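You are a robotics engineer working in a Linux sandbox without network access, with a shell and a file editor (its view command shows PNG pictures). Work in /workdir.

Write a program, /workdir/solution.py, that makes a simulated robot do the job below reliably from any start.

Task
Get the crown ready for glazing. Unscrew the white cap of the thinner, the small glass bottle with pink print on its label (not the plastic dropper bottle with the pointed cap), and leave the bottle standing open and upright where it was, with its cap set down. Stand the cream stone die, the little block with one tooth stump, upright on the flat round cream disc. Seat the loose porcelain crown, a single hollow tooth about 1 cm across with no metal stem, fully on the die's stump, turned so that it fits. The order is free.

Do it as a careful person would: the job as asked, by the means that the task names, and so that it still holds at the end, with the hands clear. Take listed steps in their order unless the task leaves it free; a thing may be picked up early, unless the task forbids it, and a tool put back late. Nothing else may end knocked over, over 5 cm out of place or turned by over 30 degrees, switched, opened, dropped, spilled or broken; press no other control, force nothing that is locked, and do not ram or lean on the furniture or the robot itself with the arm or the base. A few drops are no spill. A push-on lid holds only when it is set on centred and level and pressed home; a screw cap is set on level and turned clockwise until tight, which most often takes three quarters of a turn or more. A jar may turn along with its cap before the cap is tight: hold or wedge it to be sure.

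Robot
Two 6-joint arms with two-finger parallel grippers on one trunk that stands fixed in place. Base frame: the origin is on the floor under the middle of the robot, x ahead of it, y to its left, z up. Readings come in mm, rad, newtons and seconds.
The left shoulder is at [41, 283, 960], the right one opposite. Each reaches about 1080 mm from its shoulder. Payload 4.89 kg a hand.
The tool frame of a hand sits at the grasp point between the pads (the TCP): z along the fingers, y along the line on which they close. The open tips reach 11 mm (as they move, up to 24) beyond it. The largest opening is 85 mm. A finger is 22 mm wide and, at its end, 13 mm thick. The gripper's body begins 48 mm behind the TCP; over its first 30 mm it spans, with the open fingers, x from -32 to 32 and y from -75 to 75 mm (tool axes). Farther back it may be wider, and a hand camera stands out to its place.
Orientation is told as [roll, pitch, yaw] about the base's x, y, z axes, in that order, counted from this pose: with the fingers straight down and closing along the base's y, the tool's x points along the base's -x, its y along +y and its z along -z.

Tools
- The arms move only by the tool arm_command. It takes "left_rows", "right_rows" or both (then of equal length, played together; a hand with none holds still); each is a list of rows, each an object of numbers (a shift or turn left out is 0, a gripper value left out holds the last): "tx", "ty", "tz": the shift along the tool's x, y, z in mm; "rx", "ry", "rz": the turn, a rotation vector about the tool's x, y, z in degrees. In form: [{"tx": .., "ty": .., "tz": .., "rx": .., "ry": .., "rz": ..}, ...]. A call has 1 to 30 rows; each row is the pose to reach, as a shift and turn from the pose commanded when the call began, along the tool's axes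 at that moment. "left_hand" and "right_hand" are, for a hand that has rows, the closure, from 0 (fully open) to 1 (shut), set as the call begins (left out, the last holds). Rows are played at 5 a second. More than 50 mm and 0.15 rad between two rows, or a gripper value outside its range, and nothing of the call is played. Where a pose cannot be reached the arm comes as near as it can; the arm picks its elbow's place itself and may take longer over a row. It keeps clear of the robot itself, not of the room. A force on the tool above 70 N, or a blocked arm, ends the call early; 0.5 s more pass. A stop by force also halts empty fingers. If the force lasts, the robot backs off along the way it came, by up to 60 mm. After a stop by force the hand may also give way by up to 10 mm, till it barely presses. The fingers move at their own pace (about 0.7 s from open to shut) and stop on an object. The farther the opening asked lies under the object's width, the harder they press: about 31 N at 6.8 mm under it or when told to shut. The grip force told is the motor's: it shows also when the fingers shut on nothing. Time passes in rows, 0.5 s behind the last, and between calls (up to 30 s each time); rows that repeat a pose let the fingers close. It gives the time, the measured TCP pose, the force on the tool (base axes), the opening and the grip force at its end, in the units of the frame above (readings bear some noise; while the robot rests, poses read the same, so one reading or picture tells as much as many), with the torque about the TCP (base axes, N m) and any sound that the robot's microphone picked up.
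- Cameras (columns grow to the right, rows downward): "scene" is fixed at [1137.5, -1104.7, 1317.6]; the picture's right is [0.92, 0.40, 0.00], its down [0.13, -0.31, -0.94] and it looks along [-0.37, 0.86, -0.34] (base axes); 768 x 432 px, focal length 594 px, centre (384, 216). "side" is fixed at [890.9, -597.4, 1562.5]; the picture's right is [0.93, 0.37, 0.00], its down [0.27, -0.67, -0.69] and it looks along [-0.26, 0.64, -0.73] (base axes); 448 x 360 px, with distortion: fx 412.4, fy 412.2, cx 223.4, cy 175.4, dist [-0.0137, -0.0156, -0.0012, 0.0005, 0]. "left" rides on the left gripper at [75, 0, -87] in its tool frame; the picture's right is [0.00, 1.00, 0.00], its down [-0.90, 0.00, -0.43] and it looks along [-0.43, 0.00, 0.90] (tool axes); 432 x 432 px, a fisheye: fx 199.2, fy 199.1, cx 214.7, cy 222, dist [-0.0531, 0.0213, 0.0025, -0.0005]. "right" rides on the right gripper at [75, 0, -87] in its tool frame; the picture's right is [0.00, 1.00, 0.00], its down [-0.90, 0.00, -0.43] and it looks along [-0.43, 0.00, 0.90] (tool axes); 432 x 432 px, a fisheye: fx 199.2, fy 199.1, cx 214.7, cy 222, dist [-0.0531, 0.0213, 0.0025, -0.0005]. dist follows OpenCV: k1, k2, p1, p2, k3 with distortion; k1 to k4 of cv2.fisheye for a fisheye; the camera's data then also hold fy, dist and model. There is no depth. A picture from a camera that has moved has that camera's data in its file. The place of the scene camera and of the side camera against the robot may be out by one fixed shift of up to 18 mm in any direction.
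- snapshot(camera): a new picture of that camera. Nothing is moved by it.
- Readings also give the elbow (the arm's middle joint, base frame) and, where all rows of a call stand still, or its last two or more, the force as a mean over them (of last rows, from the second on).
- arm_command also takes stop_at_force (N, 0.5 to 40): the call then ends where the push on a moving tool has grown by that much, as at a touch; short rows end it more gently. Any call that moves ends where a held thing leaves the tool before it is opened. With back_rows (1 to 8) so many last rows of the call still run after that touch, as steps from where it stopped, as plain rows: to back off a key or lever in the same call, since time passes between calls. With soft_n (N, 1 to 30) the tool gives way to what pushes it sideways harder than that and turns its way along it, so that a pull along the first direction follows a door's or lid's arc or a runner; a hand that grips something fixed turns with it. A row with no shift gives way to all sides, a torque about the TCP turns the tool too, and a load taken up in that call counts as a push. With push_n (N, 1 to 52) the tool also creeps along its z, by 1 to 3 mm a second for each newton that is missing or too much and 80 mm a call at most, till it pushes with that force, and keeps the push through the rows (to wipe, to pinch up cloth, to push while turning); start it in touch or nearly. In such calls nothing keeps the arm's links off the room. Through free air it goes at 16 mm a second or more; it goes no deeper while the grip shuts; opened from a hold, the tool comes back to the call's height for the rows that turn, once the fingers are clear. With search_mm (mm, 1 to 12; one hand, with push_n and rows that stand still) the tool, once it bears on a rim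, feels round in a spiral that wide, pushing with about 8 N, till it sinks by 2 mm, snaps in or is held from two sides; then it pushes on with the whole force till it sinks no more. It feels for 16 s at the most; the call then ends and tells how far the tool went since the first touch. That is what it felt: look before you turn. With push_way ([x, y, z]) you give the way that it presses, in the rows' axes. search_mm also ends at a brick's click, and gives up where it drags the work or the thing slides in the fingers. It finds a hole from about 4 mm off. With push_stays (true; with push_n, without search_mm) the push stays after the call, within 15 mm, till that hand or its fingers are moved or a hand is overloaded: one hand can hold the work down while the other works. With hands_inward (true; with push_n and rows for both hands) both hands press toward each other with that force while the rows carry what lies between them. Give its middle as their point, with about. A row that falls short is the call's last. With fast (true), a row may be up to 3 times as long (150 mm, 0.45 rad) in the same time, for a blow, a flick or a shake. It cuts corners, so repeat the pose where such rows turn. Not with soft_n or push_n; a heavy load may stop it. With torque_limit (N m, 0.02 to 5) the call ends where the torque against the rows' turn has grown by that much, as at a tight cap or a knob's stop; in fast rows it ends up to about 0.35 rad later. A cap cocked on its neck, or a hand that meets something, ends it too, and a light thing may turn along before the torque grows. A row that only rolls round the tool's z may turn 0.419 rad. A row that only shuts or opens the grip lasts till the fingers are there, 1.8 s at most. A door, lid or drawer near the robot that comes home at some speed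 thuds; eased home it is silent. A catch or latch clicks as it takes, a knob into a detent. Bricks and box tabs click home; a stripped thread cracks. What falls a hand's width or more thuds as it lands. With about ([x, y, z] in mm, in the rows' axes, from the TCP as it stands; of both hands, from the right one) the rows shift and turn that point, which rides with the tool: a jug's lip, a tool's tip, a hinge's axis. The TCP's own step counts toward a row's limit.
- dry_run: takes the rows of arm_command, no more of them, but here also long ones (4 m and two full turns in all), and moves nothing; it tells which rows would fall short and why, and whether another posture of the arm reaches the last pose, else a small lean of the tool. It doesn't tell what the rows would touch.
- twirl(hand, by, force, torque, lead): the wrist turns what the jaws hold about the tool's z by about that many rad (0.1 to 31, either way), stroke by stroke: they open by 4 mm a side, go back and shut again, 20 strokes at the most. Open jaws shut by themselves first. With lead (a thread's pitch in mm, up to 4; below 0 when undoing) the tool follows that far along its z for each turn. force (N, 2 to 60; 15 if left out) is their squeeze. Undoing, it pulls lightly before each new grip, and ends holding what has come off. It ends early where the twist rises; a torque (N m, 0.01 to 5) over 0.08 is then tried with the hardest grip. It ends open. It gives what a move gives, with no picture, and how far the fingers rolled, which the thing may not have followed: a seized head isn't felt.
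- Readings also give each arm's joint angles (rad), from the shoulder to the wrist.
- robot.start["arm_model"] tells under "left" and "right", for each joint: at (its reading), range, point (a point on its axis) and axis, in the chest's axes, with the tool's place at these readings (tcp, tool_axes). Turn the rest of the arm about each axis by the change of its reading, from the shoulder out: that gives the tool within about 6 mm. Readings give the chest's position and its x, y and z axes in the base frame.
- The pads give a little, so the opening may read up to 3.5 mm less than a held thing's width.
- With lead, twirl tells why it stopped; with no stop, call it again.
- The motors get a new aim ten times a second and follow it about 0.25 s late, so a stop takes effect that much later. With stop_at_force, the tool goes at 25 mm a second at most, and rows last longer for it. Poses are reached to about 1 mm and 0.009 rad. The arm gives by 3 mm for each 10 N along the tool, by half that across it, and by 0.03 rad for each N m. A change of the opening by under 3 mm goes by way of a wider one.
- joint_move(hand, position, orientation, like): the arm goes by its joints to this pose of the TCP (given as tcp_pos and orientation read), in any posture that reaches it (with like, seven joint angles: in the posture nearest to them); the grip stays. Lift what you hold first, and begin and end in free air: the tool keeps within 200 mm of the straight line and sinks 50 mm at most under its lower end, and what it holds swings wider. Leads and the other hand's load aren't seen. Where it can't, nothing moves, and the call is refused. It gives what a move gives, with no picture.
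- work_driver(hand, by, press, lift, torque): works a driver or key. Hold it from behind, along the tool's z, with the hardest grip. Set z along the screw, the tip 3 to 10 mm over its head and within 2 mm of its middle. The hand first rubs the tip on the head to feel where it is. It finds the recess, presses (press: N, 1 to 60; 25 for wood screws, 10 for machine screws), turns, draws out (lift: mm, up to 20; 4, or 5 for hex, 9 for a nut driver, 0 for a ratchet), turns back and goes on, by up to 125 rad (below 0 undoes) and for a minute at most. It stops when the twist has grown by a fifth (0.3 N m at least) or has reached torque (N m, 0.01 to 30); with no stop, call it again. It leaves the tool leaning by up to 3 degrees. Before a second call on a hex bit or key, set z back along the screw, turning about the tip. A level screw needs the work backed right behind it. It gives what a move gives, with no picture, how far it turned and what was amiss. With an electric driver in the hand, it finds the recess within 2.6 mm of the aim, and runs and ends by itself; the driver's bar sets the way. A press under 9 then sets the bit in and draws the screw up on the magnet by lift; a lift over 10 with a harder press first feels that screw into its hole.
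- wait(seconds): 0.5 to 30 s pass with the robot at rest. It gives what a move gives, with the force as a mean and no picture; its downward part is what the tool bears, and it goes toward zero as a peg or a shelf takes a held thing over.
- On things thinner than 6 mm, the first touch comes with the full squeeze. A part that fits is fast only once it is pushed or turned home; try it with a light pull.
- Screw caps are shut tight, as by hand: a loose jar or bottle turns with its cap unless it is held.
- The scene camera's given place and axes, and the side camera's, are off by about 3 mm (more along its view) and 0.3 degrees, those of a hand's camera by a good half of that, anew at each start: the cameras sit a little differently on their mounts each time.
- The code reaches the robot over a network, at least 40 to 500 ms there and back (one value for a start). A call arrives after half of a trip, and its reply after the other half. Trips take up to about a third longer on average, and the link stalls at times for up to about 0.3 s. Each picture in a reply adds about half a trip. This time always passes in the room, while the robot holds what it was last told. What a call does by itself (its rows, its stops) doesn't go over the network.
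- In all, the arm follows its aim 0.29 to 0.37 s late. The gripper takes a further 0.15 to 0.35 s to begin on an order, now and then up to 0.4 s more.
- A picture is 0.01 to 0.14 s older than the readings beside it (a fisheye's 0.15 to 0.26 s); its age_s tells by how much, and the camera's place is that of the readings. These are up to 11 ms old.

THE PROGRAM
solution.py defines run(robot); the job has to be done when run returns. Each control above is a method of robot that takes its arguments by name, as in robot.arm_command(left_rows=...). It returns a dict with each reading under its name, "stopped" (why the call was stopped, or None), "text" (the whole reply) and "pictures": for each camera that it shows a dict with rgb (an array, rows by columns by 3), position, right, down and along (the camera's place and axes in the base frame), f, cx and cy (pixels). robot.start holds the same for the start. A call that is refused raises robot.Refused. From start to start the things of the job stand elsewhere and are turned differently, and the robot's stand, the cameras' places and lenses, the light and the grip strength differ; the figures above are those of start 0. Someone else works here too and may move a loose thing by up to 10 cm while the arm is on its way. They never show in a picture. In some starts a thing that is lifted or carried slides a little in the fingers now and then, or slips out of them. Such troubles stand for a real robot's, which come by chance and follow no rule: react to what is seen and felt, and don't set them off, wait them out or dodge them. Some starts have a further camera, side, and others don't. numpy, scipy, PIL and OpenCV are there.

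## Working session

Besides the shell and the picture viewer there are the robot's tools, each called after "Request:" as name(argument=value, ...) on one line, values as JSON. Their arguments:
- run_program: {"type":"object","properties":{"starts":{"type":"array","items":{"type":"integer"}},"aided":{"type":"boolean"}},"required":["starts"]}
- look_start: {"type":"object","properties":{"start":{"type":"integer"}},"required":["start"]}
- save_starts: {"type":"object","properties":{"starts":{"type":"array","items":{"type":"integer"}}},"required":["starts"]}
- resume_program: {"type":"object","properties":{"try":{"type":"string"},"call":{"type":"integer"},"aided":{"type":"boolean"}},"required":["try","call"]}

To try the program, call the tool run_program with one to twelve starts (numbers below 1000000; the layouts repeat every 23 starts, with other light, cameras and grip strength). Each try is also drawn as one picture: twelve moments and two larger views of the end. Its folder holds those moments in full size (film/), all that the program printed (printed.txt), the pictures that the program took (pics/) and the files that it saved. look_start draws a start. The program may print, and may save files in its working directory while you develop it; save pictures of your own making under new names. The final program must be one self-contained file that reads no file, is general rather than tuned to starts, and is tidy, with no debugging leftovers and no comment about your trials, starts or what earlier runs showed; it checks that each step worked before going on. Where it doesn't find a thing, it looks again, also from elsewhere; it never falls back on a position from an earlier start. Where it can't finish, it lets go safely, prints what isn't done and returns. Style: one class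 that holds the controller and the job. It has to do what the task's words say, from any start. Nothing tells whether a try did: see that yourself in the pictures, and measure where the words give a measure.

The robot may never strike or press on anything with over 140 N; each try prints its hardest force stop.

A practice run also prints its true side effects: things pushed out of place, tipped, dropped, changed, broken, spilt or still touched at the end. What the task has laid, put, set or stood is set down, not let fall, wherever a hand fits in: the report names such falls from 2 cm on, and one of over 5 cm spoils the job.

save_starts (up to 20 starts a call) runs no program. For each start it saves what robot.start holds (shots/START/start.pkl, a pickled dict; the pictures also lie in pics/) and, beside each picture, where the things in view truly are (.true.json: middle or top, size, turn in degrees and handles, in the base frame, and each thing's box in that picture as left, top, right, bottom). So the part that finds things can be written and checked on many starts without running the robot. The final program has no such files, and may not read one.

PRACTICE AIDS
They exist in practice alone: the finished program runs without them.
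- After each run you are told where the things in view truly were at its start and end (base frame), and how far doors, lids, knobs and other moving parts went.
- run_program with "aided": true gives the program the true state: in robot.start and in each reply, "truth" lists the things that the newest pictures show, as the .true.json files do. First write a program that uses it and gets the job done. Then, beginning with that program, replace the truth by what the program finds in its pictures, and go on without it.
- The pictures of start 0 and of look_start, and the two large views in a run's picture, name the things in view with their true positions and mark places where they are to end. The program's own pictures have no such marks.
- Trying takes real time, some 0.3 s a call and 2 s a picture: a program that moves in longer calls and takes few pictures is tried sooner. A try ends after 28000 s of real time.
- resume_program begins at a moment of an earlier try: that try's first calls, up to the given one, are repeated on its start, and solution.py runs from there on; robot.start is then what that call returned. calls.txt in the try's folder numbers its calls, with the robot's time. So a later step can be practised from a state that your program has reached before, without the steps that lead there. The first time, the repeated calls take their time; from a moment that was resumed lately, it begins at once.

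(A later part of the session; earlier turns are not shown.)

```bash
cd /workdir; mkdir -p v; cat > mont.py <<'E'
import sys, cv2, numpy as np
def mont(files, out, cols=2, scale=1.0):
    ims=[cv2.imread(f) if isinstance(f,str) else f for f in files]
    h=max(i.shape[0] for i in ims); w=max(i.shape[1] for i in ims)
    rows=(len(ims)+cols-1)//cols
    M=np.zeros((rows*h,cols*w,3),np.uint8)
    for k,i in enumerate(ims):
        M[k//cols*h:k//cols*h+i.shape[0],k%cols*w:k%cols*w+i.shape[1]]=i
    if scale!=1: M=cv2.resize(M,None,fx=scale,fy=scale,interpolation=cv2.INTER_CUBIC if scale>1 else cv2.INTER_AREA)
    cv2.imwrite(out,M)
if __name__=='__main__':
    mont(sys.argv[4:],sys.argv[1],int(sys.argv[2]),float(sys.argv[3]))
E
python3 mont.py v/a.png 2 1 shots/{1,2,3,4,9,14}/pics/000_scene.png; python3 mont.py v/b.png 2 2 shots/{1,2}/pics/000_left.png shots/{1,2}/pics/000_side.png
```

```text
(no output)
```

View /workdir/v/a.png

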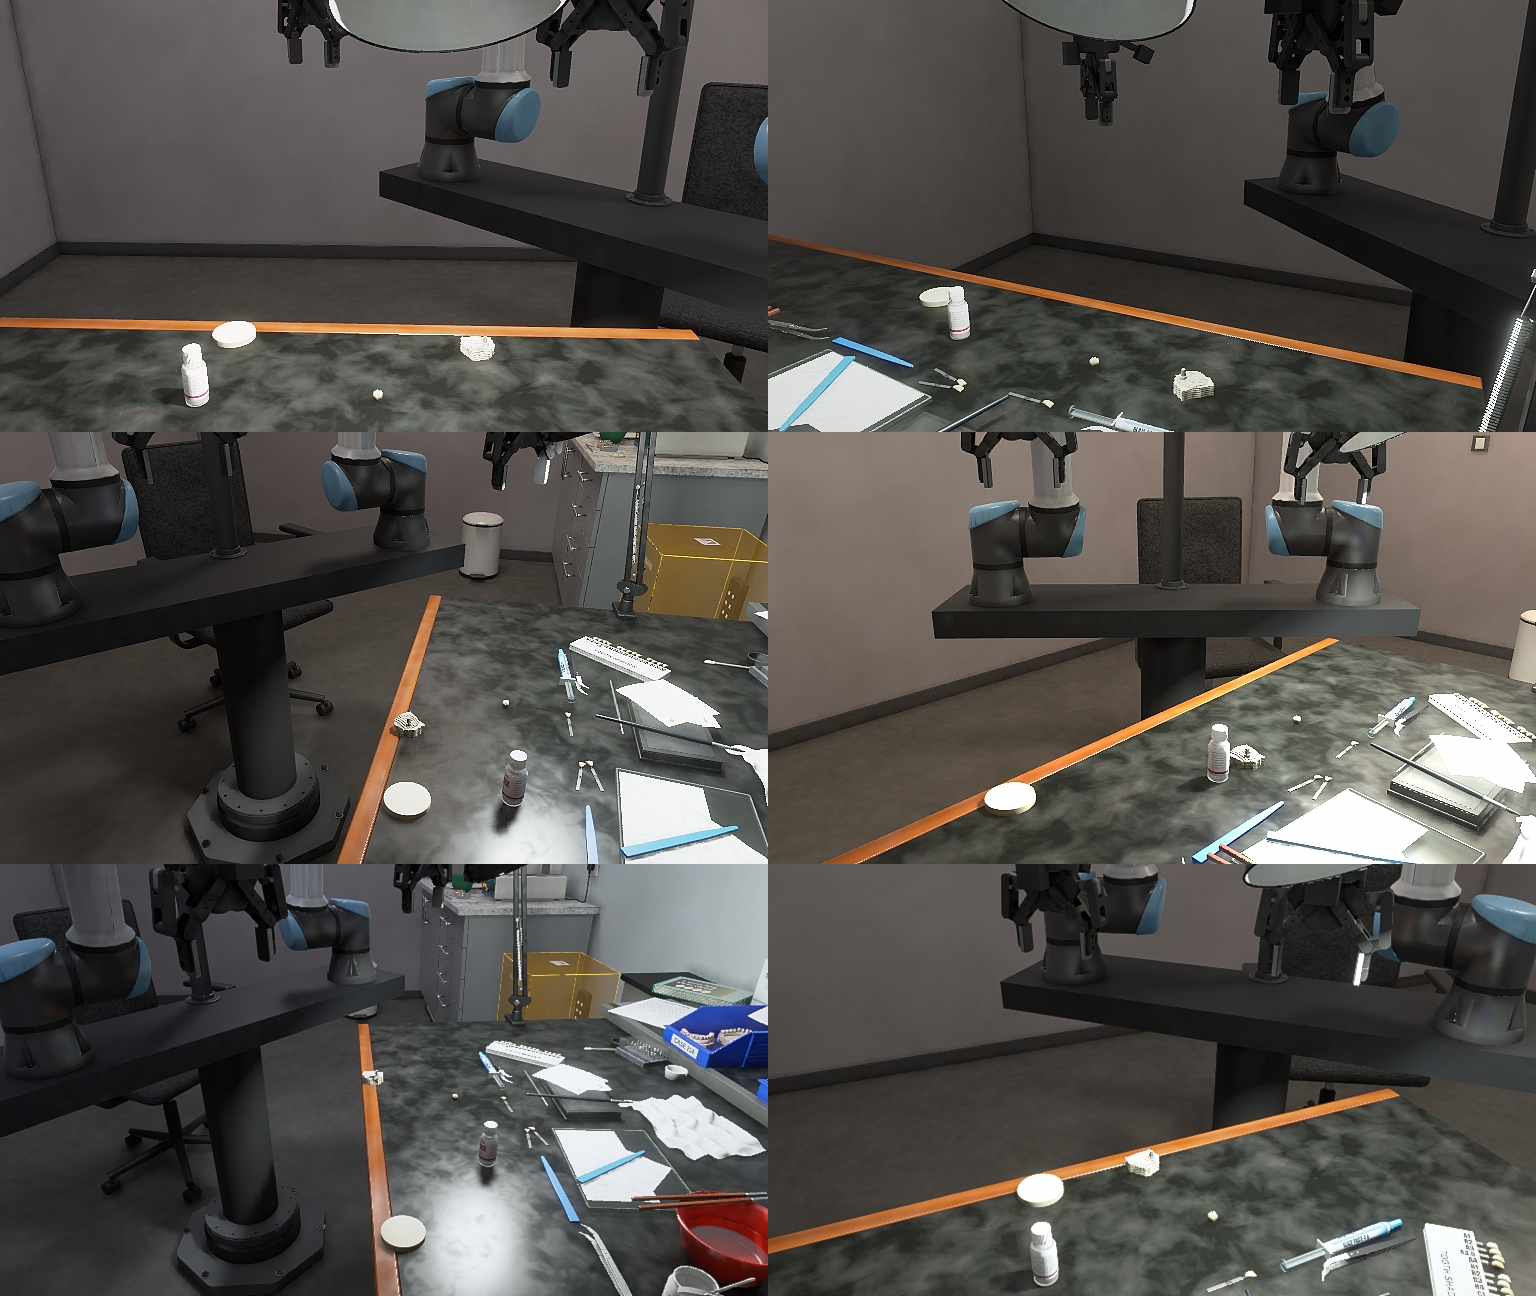

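View /workdir/v/b.png

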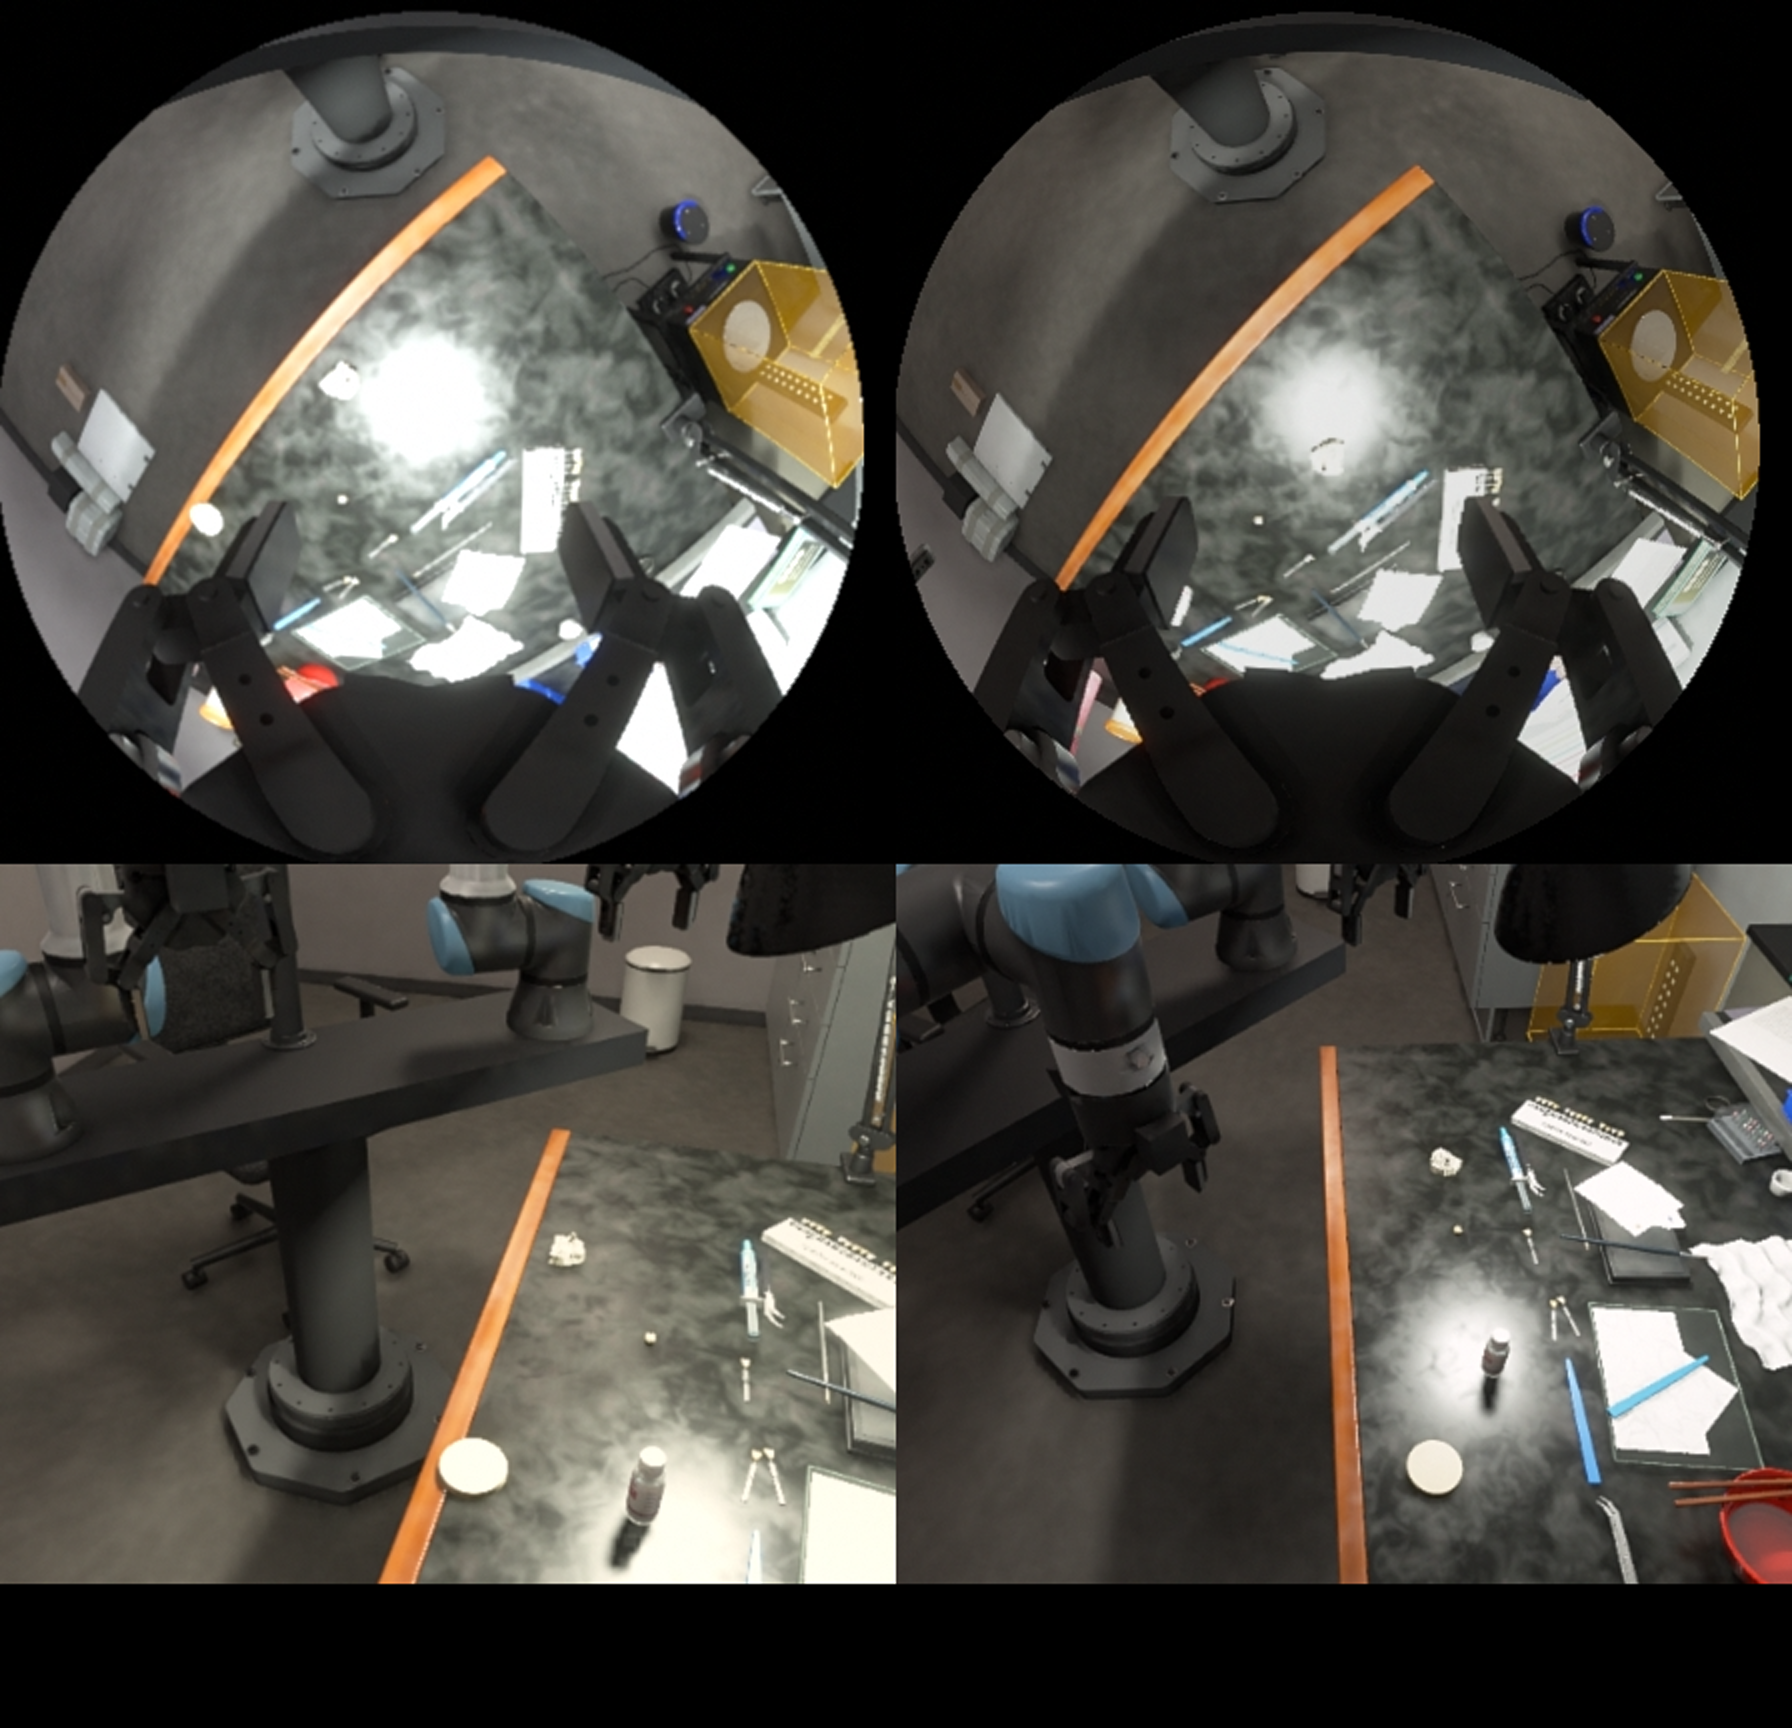

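```bash
cd /workdir; cat > lib.py <<'E'
import numpy as np, cv2, pickle, time
from scipy.spatial.transform import Rotation as Rot
R0=np.diag([-1.,1.,-1.])
def RZ(d): return Rot.from_euler('z',d,degrees=True).as_matrix()
def RY(d): return Rot.from_euler('y',d,degrees=True).as_matrix()
def RX(d): return Rot.from_euler('x',d,degrees=True).as_matrix()
def ori(yaw,tilt=0,roll=0):
    # tilt>0: fingers point ahead (along yaw), camera lower
    return RZ(yaw)@RY(-tilt)@RX(roll)@R0
def rpy(R): return Rot.from_matrix(R@R0.T).as_euler('xyz').tolist()
CAM=np.array([75.,0,-87])
class B:
    def __init__(s,robot):
        s.r=robot; s.last=robot.start; s.truth={}; s.n=0; s.log=[]; s.take(robot.start)
    def take(s,rep):
        s.last=dict(s.last); s.last.update(rep)
        for t in rep.get('truth',[]) or []:
            if isinstance(t,dict): s.truth[t['name']]=t
        return rep
    def pose(s,h):
        return np.array(s.last[h+'_tcp_pos'],float), Rot.from_euler('xyz',s.last[h+'_orientation']).as_matrix()@R0
    def rows(s,h,p,R,step=40,astep=0.13):
        p0,Rc=s.pose(h)
        d=Rc.T@(np.array(p,float)-p0); rv=Rot.from_matrix(Rc.T@R).as_rotvec()
        n=max(1,int(np.ceil(max(np.linalg.norm(d)/step,np.linalg.norm(rv)/astep))))
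        return [dict(zip(('tx','ty','tz','rx','ry','rz'),map(float,np.r_[d*k/n,np.degrees(rv)*k/n]))) for k in range(1,n+1)]
    def move(s,h,p,R=None,grip=None,step=40,astep=0.13,**kw):
        if R is None: R=s.pose(h)[1]
        while True:
            rows=s.rows(h,p,R,step,astep)
            a={h+'_rows':rows[:30]}; a.update(kw)
            if grip is not None: a[h+'_hand']=grip
            rep=s.take(s.r.arm_command(**a))
            if rep['stopped'] or len(rows)<=30: break
        q,Rq=s.pose(h)
        print('move',h,np.round(p,1),'err',np.round(q-p,1),round(np.linalg.norm(Rot.from_matrix(Rq.T@R).as_rotvec()),3),'F',rep[h+'_wrist_force'],'w',rep[h+'_grip_width'],rep['stopped'],list(rep.get('pictures',{})))
        return rep
    def grip(s,h,v,n=1):
        rep=s.take(s.r.arm_command(**{h+'_rows':[{}]*n,h+'_hand':v}))
        print('grip',h,v,rep[h+'_grip_width'],rep[h+'_grip_force'],rep[h+'_wrist_force'],rep['stopped'])
        return rep
    def snap(s,c,tag=''):
        rep=s.take(s.r.snapshot(camera=c))
        pic=rep['pictures'][c]
        s.log.append(dict(tag=tag,cam=c,pic=pic,read={k:v for k,v in s.last.items() if k not in('pictures','arm_model')}))
        return pic
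    def save(s): pickle.dump(s.log,open('log.pkl','wb'))
    def campose(s,target,yaw,tilt,dist,elev):
        # camera at dist from target, seen at elevation elev, from direction -yaw
        R=ori(yaw,tilt)
        c=np.array(target,float)+dist*(RZ(yaw)@np.array([-np.cos(np.radians(elev)),0,np.sin(np.radians(elev))]))
        return c-R@CAM,R
E
cat > e1.py <<'E'
def run(robot):
    b=B(robot)
    print(type(robot.start.get('truth')), str(robot.start.get('truth'))[:300])
    crown=np.array([665,71,765.]); die=np.array([629,-91,775.]); bot=np.array([813,-63,800.])
    try:
        b.move('left',[450,400,1050],ori(0))
        print(b.last['text'])
        h='right'
        b.move(h,[600,-100,950],ori(0))
        b.snap(h,'over')
        for name,t in (('crown',crown),('die',die)):
            for yaw in (0,45,90,-45):
                for tilt,dist,elev in ((0,115,80),(25,70,60)):
                    p,R=b.campose(t,yaw,tilt,dist,elev)
                    b.move(h,[p[0],p[1],860],R)
                    b.move(h,p,R,stop_at_force=10)
                    b.snap(h,f'{name} {yaw} {tilt}')
                b.move(h,[p[0],p[1],880],R)
        b.snap('scene');b.snap('side')
    finally:
        b.save()
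E
cat lib.py e1.py > solution.py; python3 -c "
exec(open('lib.py').read())
for a in ((0,115,80),(25,70,60)):
    print(B.campose(None,[0,0,765],0,*a))"
```

```text
(array([ 55.03045957,   0.        , 791.2528916 ]), array([[-1.,  0.,  0.],
       [ 0.,  1.,  0.],
       [ 0.,  0., -1.]]))
(array([ 69.7408728 ,   0.        , 778.46937042]), array([[-0.90630779,  0.        ,  0.42261826],
       [ 0.        ,  1.        ,  0.        ],
       [-0.42261826,  0.        , -0.90630779]]))
```

```bash
cd /workdir; sed -i 's/(25,70,60)/(25,82,65)/' e1.py; cat lib.py e1.py > solution.py
```

```text
(no output)
```

Request:
run_program(starts=[0], aided=true)

```text
start 0: the program ran to its end; ended at 116 s after 61 calls; force stops 0; side effects: lamp head was changed; picture: runs/003_start0/film.png
truly, at the start (base frame, mm): thinner bottle middle [813.0, -63.0, 792.0], turned -45.0 degrees; stone die middle [629.0, -91.0, 773.0], turned -129.0 degrees; flat firing disc middle [936.0, -176.0, 764.0], turned -27.0 degrees; lamp head middle [660.0, 151.0, 1257.0], turned to -0.0 degrees (shut 0.0, open 35.0); upper lamp arm middle [584.0, 369.0, 1281.0], turned to -0.0 degrees (shut 0.0, open 45.0); lamp button middle [676.0, 111.0, 1302.0], slid to -0.0 (shut 0.0, open 3.0); lower lamp arm middle [530.0, 513.0, 1046.0], turned to -0.0 degrees (shut 0.0, open 25.0); syringe cap middle [601.0, 268.0, 767.0], turned 137.0 degrees; glaze syringe middle [638.0, 233.0, 767.0], turned 137.0 degrees; ceramic-tipped tweezers leaf middle [652.0, 246.0, 767.0], turned to 4.5 degrees (shut 0.0, open 4.0); ceramic-tipped tweezers middle [658.0, 245.0, 761.0], turned -45.0 degrees; syringe plunger middle [695.0, 179.0, 767.0], slid to -0.0 (shut 0.0, open 45.0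); shade guide middle [671.0, 332.0, 766.0], turned 6.0 degrees; thin glaze brush middle [757.0, 212.0, 762.0], turned -47.0 degrees; lamp swivel middle [553.0, 520.0, 813.0], turned to -0.0 degrees (shut 0.0, open 100.0); shade tab middle [748.0, 116.0, 762.0], turned 46.0 degrees
truly, at the end (base frame, mm): thinner bottle middle [813.0, -63.0, 792.0], turned -45.0 degrees; stone die middle [704.0, -135.0, 773.0], turned -116.0 degrees; flat firing disc middle [936.0, -176.0, 764.0], turned -27.0 degrees; lower lamp arm middle [531.0, 509.0, 1046.0], turned to 0.0 degrees (shut 0.0, open 25.0); lid middle [813.0, -63.0, 820.0], turned -45.0 degrees; shade tab middle [830.0, 38.0, 762.0], turned 33.0 degrees; shade tab middle [840.0, 55.0, 762.0], turned 55.0 degrees; upper lamp arm middle [613.0, 378.0, 1281.0], turned to 0.0 degrees (shut 0.0, open 45.0); blue spatula middle [918.0, -50.0, 762.0], turned 132.0 degrees; lamp swivel middle [553.0, 520.0, 813.0], turned to 11.1 degrees (shut 0.0, open 100.0); shade tab middle [748.0, 116.0, 762.0], turned 46.0 degrees; syringe plunger middle [695.0, 179.0, 767.0], slid to -0.0 (shut 0.0, open 45.0); paper tissue middle [945.0, 38.0, 768.0]; blue spatula middle [964.0, 38.0, 771.0], turned 71.0 degrees; paper tissue middle [974.0, 45.0, 769.0]; glass slab middle [969.0, 53.0, 763.0], turned -52.0 degrees
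truly, parts that move: lamp head turns from 0 (shut) to 35 (open) degrees: -0 at the start, -0 to -0 on the way, -0 at the end; upper lamp arm turns from 0 (shut) to 45 (open) degrees: -0 at the start, -0 to -0 on the way, 0 at the end; lamp button slides from 0 (shut) to 3 (open) mm: -0 at the start, -0 to -0 on the way, -0 at the end; lower lamp arm turns from 0 (shut) to 25 (open) degrees: -0 at the start, -0 to -0 on the way, 0 at the end; ceramic-tipped tweezers leaf turns from 0 (shut) to 4 (open) degrees: 4.5 at the start, 4.5 to 4.5 on the way, 4.5 at the end; syringe plunger slides from 0 (shut) to 45 (open) mm: -0 at the start, -0 to -0 on the way, -0 at the end; lamp swivel turns from 0 (shut) to 100 (open) degrees: -0 at the start, -0 to 11.1 on the way, 11.1 at the end
e right [665.  141.1 792.2] err [-0.5  0.3 -2.4] 0.007 F [-0.5, 0.1, 0.9] w 85.2 None []
move right [665.  141.1 880. ] err [1.3 1.6 0.5] 0.005 F [-0.3, -1.3, 0.3] w 85.2 None []
move right [703.9  32.1 860. ] err [ 0.1 -1.5  1.9] 0.001 F [-0.9, -0.1, -0.6] w 85.2 None []
move right [703.9  32.1 791.3] err [-1.6  2.   0. ] 0.002 F [0.2, -0.1, -0.3] w 85.2 None []
move right [714.6  21.4 860. ] err [ 0.8 -1.1  2.3] 0.005 F [1.1, -0.5, 0.0] w 85.2 None []
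move right [714.6  21.4 792.2] err [ 1.9 -1.2  0.5] 0.003 F [-0.7, -0.9, -0.6] w 85.2 None []
move right [714.6  21.4 880. ] err [-0.4 -1.1 -0.4] 0.01 F [0.5, 0.1, 0.7] w 85.2 None []
move right [684. -91. 860.] err [-1.3  0.9 -2.9] 0.003 F [-0.1, 0.6, 0.1] w 85.2 None []
move right [684.  -91.  801.3] err [ 1.4 -1.2 -0.4] 0.002 F [-0.3, -0.6, -1.0] w 85.2 None []
move right [699.1 -91.  860. ] err [-1.1  2.3 -0.8] 0.004 F [-0.1, -0.6, 0.0] w 85.2 None []
move right [699.1 -91.  802.2] err [ 1.1 -0.5  1.9] 0.004 F [-0.3, -0.4, 0.3] w 85.2 None []
move right [699.1 -91.  880. ] err [ 0.  -0.5 -2.9] 0.007 F [0.3, 0.7, -0.2] w 85.2 None []
move right [667.9 -52.1 860. ] err [-0.9 -0.9  2.3] 0.007 F [0.6, -0.3, 0.9] w 85.2 None []
move right [667.9 -52.1 801.3] err [-0.7  0.8  1.3] 0.006 F [-1.0, -0.4, -0.2] w 85.2 None []
move right [678.6 -41.4 860. ] err [-0.7  0.8 -1. ] 0.004 F [0.2, -0.4, -0.6] w 85.2 None []
move right [678.6 -41.4 802.2] err [-1.2 -0.5 -0.8] 0.004 F [-0.6, 0.5, 0.4] w 85.2 None []
move right [678.6 -41.4 880. ] err [-0.1  1.6 -1.5] 0.009 F [1.1, -0.2, 0.6] w 85.2 None []
move right [629. -36. 860.] err [ 2.1 -0.2  1.2] 0.006 F [-0.5, 0.3, 0.2] w 85.2 None []
move right [629.  -36.  801.3] err [-0.3 -1.  -1.3] 0.005 F [-0.1, -0.6, 0.5] w 85.2 None []
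move right [629.  -20.9 860. ] err [-0.2  0.6  2.1] 0.003 F [0.3, -0.4, 0.3] w 85.2 None []
move right [629.  -20.9 802.2] err [-0.4 -0.1  2.1] 0.003 F [0.0, 0.2, 0.7] w 85.2 None []
move right [629.  -20.9 880. ] err [-1.6  2.5  0.8] 0.01 F [0.3, 0.4, 0.2] w 85.2 None []
move right [ 667.9 -129.9  860. ] err [ 4.5 -2.3 -3.5] 0.011 F [-0.5, 0.8, -0.6] w 85.2 None []
move right [ 667.9 -129.9  801.3] err [-1.2 -1.9  0.5] 0.005 F [-0.1, -0.2, 0.3] w 85.2 None []
move right [ 678.6 -140.6  860. ] err [-0.9  2.   0.6] 0.002 F [0.1, -0.4, -0.5] w 85.2 None []
move right [ 678.6 -140.6  802.2] err [ 0.5 -1.8 -0.2] 0.001 F [0.4, -0.7, -1.2] w 85.2 None []
move right [ 678.6 -140.6  880. ] err [ 1.2  1.9 -1.1] 0.001 F [0.5, 0.1, -0.6] w 85.2 None []
```

View /workdir/runs/003_start0/film.png

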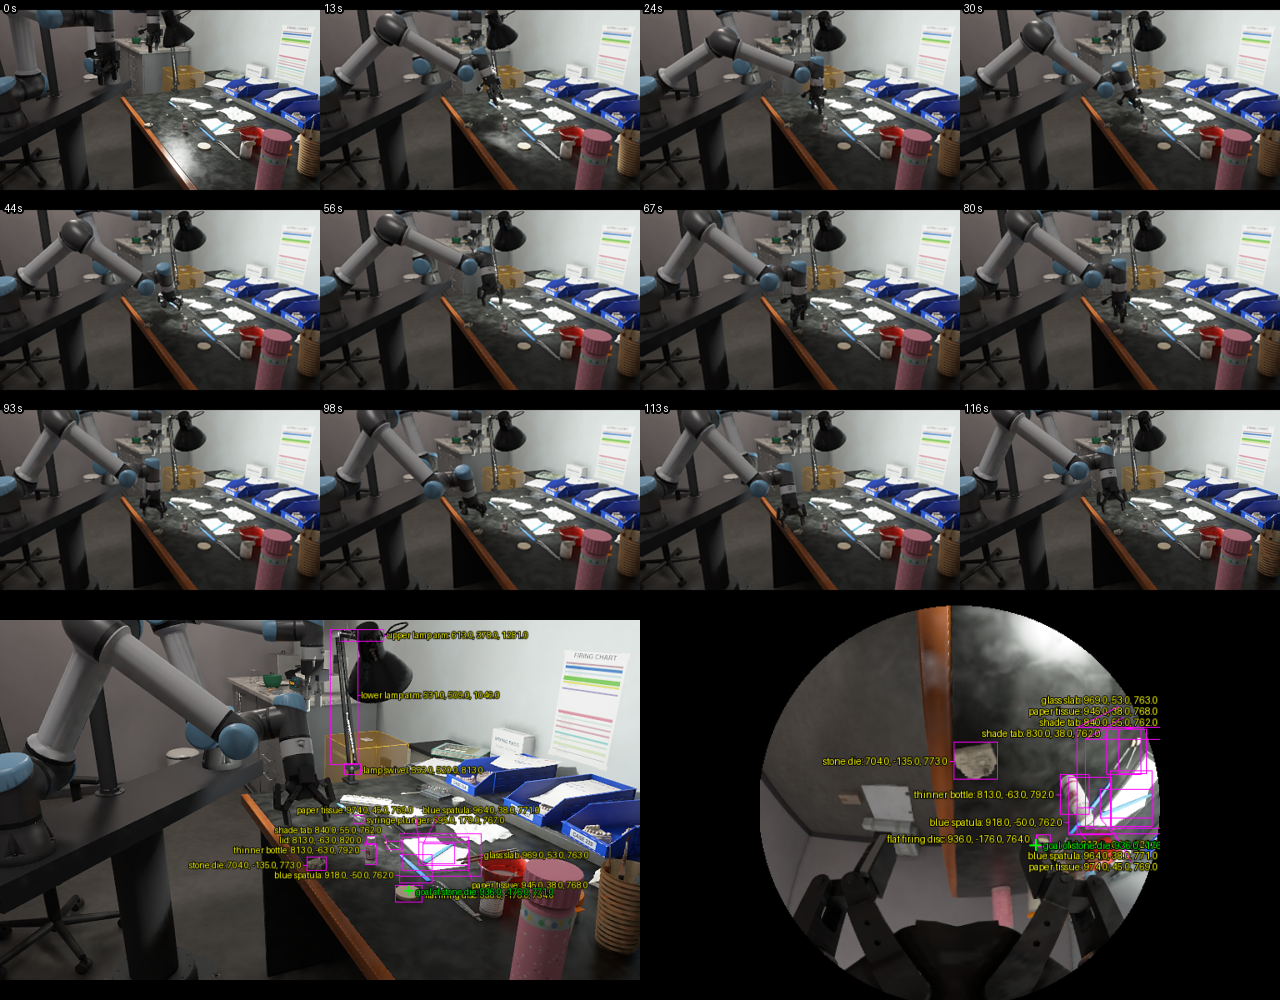

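```bash
cd /workdir; ls runs/003_start0 runs/003_start0/*/ | head -80; head -40 runs/003_start0/printed.txt; head -12 runs/003_start0/calls.txt
```

```text
runs/003_start0:
calls.txt
film
film.png
log.pkl
pics
printed.txt
solution.py

runs/003_start0/film/:
00_0s.png
01_13s.png
02_24s.png
03_30s.png
04_44s.png
05_56s.png
06_67s.png
07_80s.png
08_93s.png
09_98s.png
10_113s.png
11_116s.png

runs/003_start0/pics/:
000_left.json
000_left.png
000_right.json
000_right.png
000_scene.json
000_scene.png
000_side.json
000_side.png
003_right.json
003_right.png
007_right.json
007_right.png
011_right.json
011_right.png
017_right.json
017_right.png
021_right.json
021_right.png
026_right.json
026_right.png
030_right.json
030_right.png
035_right.json
035_right.png
039_right.json
039_right.png
045_right.json
045_right.png
049_right.json
049_right.png
054_right.json
054_right.png
058_right.json
058_right.png
063_right.json
063_right.png
067_right.json
067_right.png
072_right.json
072_right.png
076_right.json
076_right.png
078_scene.json
078_scene.png
079_side.json
079_side.png
<class 'list'> [{'name': 'thinner bottle', 'centre': [813.0, -63.0, 792.0], 'size': [25.0, 25.0, 64.0], 'yaw': -45.0, 'tilt': 0, 'foot_top_z': [760.0, 824.0]}, {'name': 'stone die', 'centre': [629.0, -91.0, 773.0], 'size': [43.0, 38.0, 25.0], 'yaw': -129.0, 'tilt': 0, 'foot_top_z': [760.0, 785.0]}, {'name': 'flat 
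move left [ 450  400 1050] err [ 1.7 -1.7  2.8] 0.005 F [-0.5, -0.2, 0.2] w 85.1 None []
time_s: 1.8
left_tcp_pos: [451.7, 398.3, 1052.8]
left_orientation: [-0.005, -0.002, 0.001]
left_wrist_force: [-0.5, -0.2, 0.2]
left_ft_torque: [0.01, 0.02, 0.0]
left_grip_width: 85.1
left_grip_force: 0.0
left_joint angles: [-0.297, -0.278, 0.0, 2.039, 1.759, 1.566, -0.297]
left_elbow: [-52.2, 381.5, 1370.0]
right_tcp_pos: [560.6, -314.5, 1055.9]
right_orientation: [0.0, 0.0, 0.0]
right_wrist_force: [0.2, -0.7, 0.2]
right_ft_torque: [-0.02, 0.0, -0.01]
right_grip_width: 85.2
right_grip_force: 0.1
right_joint angles: [-0.058, 0.026, 0.0, 1.766, 1.794, 1.571, -0.058]
right_elbow: [70.8, -415.1, 1383.2]
left joints allow a turn about the tool's z of: [2.618, -3.316]
chest position: [0.2, -0.0, 960.0]
chest axes: [[1.0, 0.0001, 0.0001], [-0.0001, 1.0, 0.0], [-0.0001, 0.0, 1.0]]
move right [ 600 -100  950] err [-1.6  0.2  0.1] 0.002 F [-1.1, -0.5, 0.9] w 85.2 None []
move right [720.  71. 860.] err [ 4.5  0.6 -0.5] 0.004 F [0.5, -0.2, -0.1] w 85.2 None []
move right [720.   71.  791.3] err [-2.  -0.9 -1.5] 0.0 F [-0.4, -0.3, 0.6] w 85.2 None []
move right [735.1  71.  860. ] err [-1.4 -0.6  2.4] 0.008 F [0.7, -0.3, 0.1] w 85.2 None []
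move right [735.1  71.  792.2] err [0.3 1.6 0. ] 0.007 F [0.0, -0.3, 0.5] w 85.2 None []
move right [735.1  71.  880. ] err [ 0.3 -1.1  0.4] 0.007 F [-0.7, 0.6, 0.6] w 85.2 None []
move right [703.9 109.9 860. ] err [-1.   1.9  0.1] 0.006 F [0.1, -0.1, 0.2] w 85.2 None []
move right [703.9 109.9 791.3] err [-0.9  2.3 -0.5] 0.003 F [0.3, 0.0, 0.2] w 85.2 None []
move right [714.6 120.6 860. ] err [ 0.4 -2.5 -0.2] 0.002 F [-0.6, -0.5, -0.5] w 85.2 None []
move right [714.6 120.6 792.2] err [0.3 0.5 1. ] 0.005 F [-0.7, -0.1, 0.0] w 85.2 None []
move right [714.6 120.6 880. ] err [ 0.6 -3.8 -1.7] 0.002 F [-0.3, -0.7, -0.1] w 85.2 None []
move right [665. 126. 860.] err [1.4 1.6 0. ] 0.003 F [0.3, -0.3, 0.4] w 85.2 None []
move right [665.  126.  791.3] err [-2.6  2.4  1.5] 0.005 F [0.2, 0.1, -0.1] w 85.2 None []
move right [665.  141.1 860. ] err [ 1.6 -2.  -1.1] 0.007 F [0.4, -0.1, 0.6] w 85.2 None []
move right [665.  141.1 792.2] err [-0.5  0.3 -2.4] 0.007 F [-0.5, 0.1, 0.9] w 85.2 None []
move right [665.  141.1 880. ] err [1.3 1.6 0.5] 0.005 F [-0.3, -1.3, 0.3] w 85.2 None []
move right [703.9  32.1 860. ] err [ 0.1 -1.5  1.9] 0.001 F [-0.9, -0.1, -0.6] w 85.2 None []
move right [703.9  32.1 791.3] err [-1.6  2.   0. ] 0.002 F [0.2, -0.1, -0.3] w 85.2 None []
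1 1.8 s arm_command
2 4.3 s arm_command
3 4.6 s snapshot
4 6.8 s arm_command
5 10.4 s arm_command
6 10.7 s snapshot
7 12.6 s arm_command
8 16.3 s arm_command
9 16.6 s snapshot
10 18.2 s arm_command
11 20.5 s arm_command
12 24.2 s arm_command
```

```bash
cd /workdir; cat > vis.py <<'E'
import numpy as np, cv2, pickle
from mont import mont
def project(pic,P):
    P=np.asarray(P,float); d=P-pic['position']
    x=d@pic['right']; y=d@pic['down']; z=d@pic['along']
    fy=pic.get('fy',pic['f'])
    if pic.get('model')=='fisheye':
        r=np.hypot(x,y); th=np.arctan2(r,z); k=pic['dist']; t2=th*th
        td=th*(1+t2*(k[0]+t2*(k[1]+t2*(k[2]+t2*k[3])))); s=td/np.maximum(r,1e-9)
        return np.stack([pic['cx']+pic['f']*x*s,pic['cy']+fy*y*s],-1)
    x=x/z;y=y/z
    if 'dist' in pic:
        k1,k2,p1,p2,k3=pic['dist']; r2=x*x+y*y; g=1+r2*(k1+r2*(k2+r2*k3))
        x,y=x*g+2*p1*x*y+p2*(r2+2*x*x),y*g+p1*(r2+2*y*y)+2*p2*x*y
    return np.stack([pic['cx']+pic['f']*x,pic['cy']+fy*y],-1)
def zoom(pic,P,half=15,n=300,interp=cv2.INTER_CUBIC):
    P=np.asarray(P,float); a=P-pic['position']; a/=np.linalg.norm(a)
    r=np.cross(a,[0,0,1.]) if abs(a[2])<0.97 else pic['right']-a*(pic['right']@a); r/=np.linalg.norm(r); d=np.cross(a,r)
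    g=np.linspace(-half,half,n); G=P+g[None,:,None]*r+g[:,None,None]*d
    uv=project(pic,G).astype(np.float32)
    return cv2.remap(np.ascontiguousarray(pic['rgb'][...,::-1]),uv[...,0],uv[...,1],interp)
def label(im,t):
    cv2.putText(im,str(t),(3,14),0,0.45,(0,255,255),1); return im
E
python3 -c "
from vis import *
L=pickle.load(open('runs/003_start0/log.pkl','rb'))
mont([label(zoom(l['pic'],[665,71,765],12),l['tag']) for l in L if 'crown' in l['tag']],'v/a.png',4)
mont([l['pic']['rgb'][...,::-1] for l in L][:3]+[l['pic']['rgb'][...,::-1] for l in L][9:12],'v/b.png',3)
"
```

```text
(no output)
```

View /workdir/v/a.png

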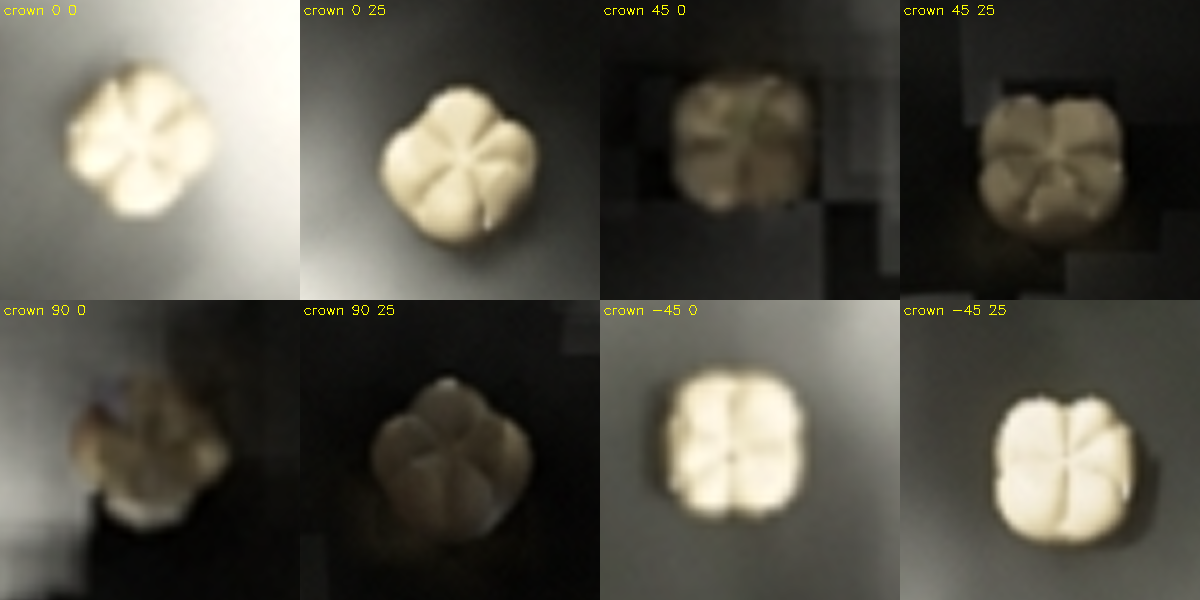

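View /workdir/v/b.png

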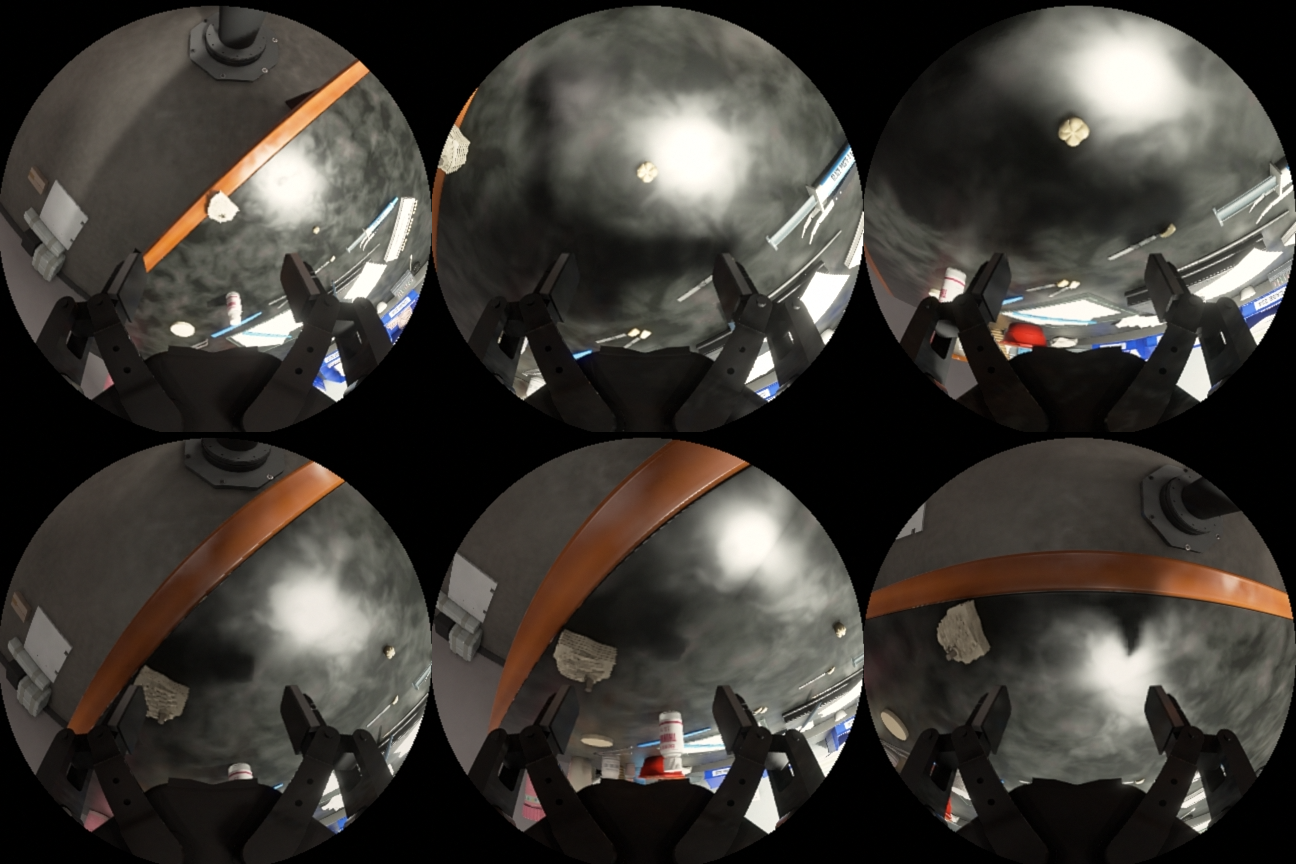

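```bash
cd /workdir; python3 -c "
from vis import *
L=pickle.load(open('runs/003_start0/log.pkl','rb'))
mont([label(cv2.convertScaleAbs(zoom(l['pic'],[704,-135,775],32),alpha=1.8),l['tag']) for l in L if 'die' in l['tag']],'v/a.png',4)
for l in L: print(l['tag'],[ (t['centre'],t['yaw']) for t in l['read']['truth'] if t['name']=='stone die'], [ (t['now']) for t in l['read']['truth'] if t['name']=='lamp swivel'])
print(L[3]['read']['truth'])
"; cat runs/003_start0/calls.txt | tail -3
```

```text
over [([629.0, -91.0, 773.0], -129.0)] [-0.0]
crown 0 0 [([629.0, -91.0, 773.0], -129.0)] []
crown 0 25 [([629.0, -91.0, 773.0], -129.0)] []
crown 45 0 [([629.0, -91.0, 773.0], -129.0)] []
crown 45 25 [([629.0, -91.0, 773.0], -129.0)] []
crown 90 0 [([629.0, -91.0, 773.0], -129.0)] []
crown 90 25 [([629.0, -91.0, 773.0], -129.0)] []
crown -45 0 [([629.0, -91.0, 773.0], -129.0)] []
crown -45 25 [([629.0, -91.0, 773.0], -129.0)] []
die 0 0 [([704.0, -135.0, 773.0], -116.0)] [11.1]
die 0 25 [([704.0, -135.0, 773.0], -116.0)] [11.1]
die 45 0 [([704.0, -135.0, 773.0], -116.0)] [11.1]
die 45 25 [([704.0, -135.0, 773.0], -116.0)] [11.1]
die 90 0 [([704.0, -135.0, 773.0], -116.0)] [11.1]
die 90 25 [([704.0, -135.0, 773.0], -116.0)] [11.1]
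die -45 0 [([704.0, -135.0, 773.0], -116.0)] [11.1]
die -45 25 [([704.0, -135.0, 773.0], -116.0)] [11.1]
 [([704.0, -135.0, 773.0], -116.0)] [11.1]
 [([704.0, -135.0, 773.0], -116.0)] [11.1]
[{'name': 'thinner bottle', 'centre': [813.0, -63.0, 792.0], 'size': [25.0, 25.0, 64.0], 'yaw': -45.0, 'tilt': 0, 'foot_top_z': [760.0, 824.0]}, {'name': 'stone die', 'centre': [629.0, -91.0, 773.0], 'size': [43.0, 38.0, 25.0], 'yaw': -129.0, 'tilt': 0, 'foot_top_z': [760.0, 785.0]}, {'name': 'flat firing disc', 'centre': [936.0, -176.0, 764.0], 'size': [56.0, 56.0, 8.0], 'yaw': -27.0, 'tilt': 0, 'foot_top_z': [760.0, 768.0]}, {'name': 'shade tab', 'centre': [748.0, 116.0, 762.0], 'size': [7.0, 56.0, 4.0], 'yaw': 46.0, 'tilt': 0, 'foot_top_z': [760.0, 764.0]}, {'name': 'porcelain crown', 'centre': [665.0, 71.0, 765.0], 'size': [10.0, 10.0, 10.0], 'yaw': -45.0, 'tilt': 0, 'foot_top_z': [760.0, 770.0]}, {'name': 'syringe plunger', 'centre': [695.0, 179.0, 767.0], 'handles': [[712.0, 162.0, 767.0]], 'moves': 'slides', 'axis': [-0.73, 0.69, 0.0], 'now': -0.0, 'shut_open': [0.0, 45.0]}, {'name': 'thin glaze brush', 'centre': [757.0, 212.0, 762.0], 'size': [150.0, 4.0, 4.0], 'yaw': -47.0, 'tilt': 0, 'foot_top_z': [760.0, 764.0]}, {'name': 'glaze syringe', 'centre': [638.0, 233.0, 767.0], 'size': [101.0, 24.0, 14.0], 'yaw': 137.0, 'tilt': 0, 'foot_top_z': [760.0, 774.0]}, {'name': 'lower lamp arm', 'centre': [531.0, 509.0, 1046.0], 'moves': 'turns', 'axis': [-0.43, 0.9, 0.0], 'pivot': [552.0, 519.0, 820.0], 'now': 0.0, 'shut_open': [0.0, 25.0]}, {'name': 'shade tab', 'centre': [830.0, 38.0, 762.0], 'size': [7.0, 56.0, 4.0], 'yaw': 33.0, 'tilt': 0, 'foot_top_z': [760.0, 764.0]}, {'name': 'shade tab', 'centre': [840.0, 55.0, 762.0], 'size': [7.0, 56.0, 4.0], 'yaw': 55.0, 'tilt': 0, 'foot_top_z':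 [760.0, 764.0]}, {'name': 'ceramic-tipped tweezers leaf', 'centre': [652.0, 246.0, 767.0], 'moves': 'turns', 'axis': [-0.71, -0.71, 0.0], 'pivot': [610.0, 288.0, 762.0], 'now': 4.5, 'shut_open': [0.0, 4.0]}, {'name': 'ceramic-tipped tweezers', 'centre': [658.0, 245.0, 761.0], 'size': [135.0, 17.0, 1.0], 'yaw': -45.0, 'tilt': 0, 'foot_top_z': [760.0, 761.0]}, {'name': 'stain brush', 'centre': [852.0, 185.0, 783.0], 'size': [185.0, 7.0, 7.0], 'yaw': 31.0, 'tilt': 0, 'foot_top_z': [779.0, 786.0]}, {'name': 'palette lid', 'centre': [833.0, 222.0, 773.0], 'size': [166.0, 94.0, 12.0], 'yaw': -48.0, 'tilt': 0, 'foot_top_z': [767.0, 779.0]}, {'name': 'stain palette', 'centre': [833.0, 222.0, 766.0], 'size': [170.0, 98.0, 12.0], 'yaw': -48.0, 'tilt': 0, 'foot_top_z': [760.0, 772.0]}]
59 114.6 s arm_command
60 114.9 s snapshot
61 115.4 s snapshot
```

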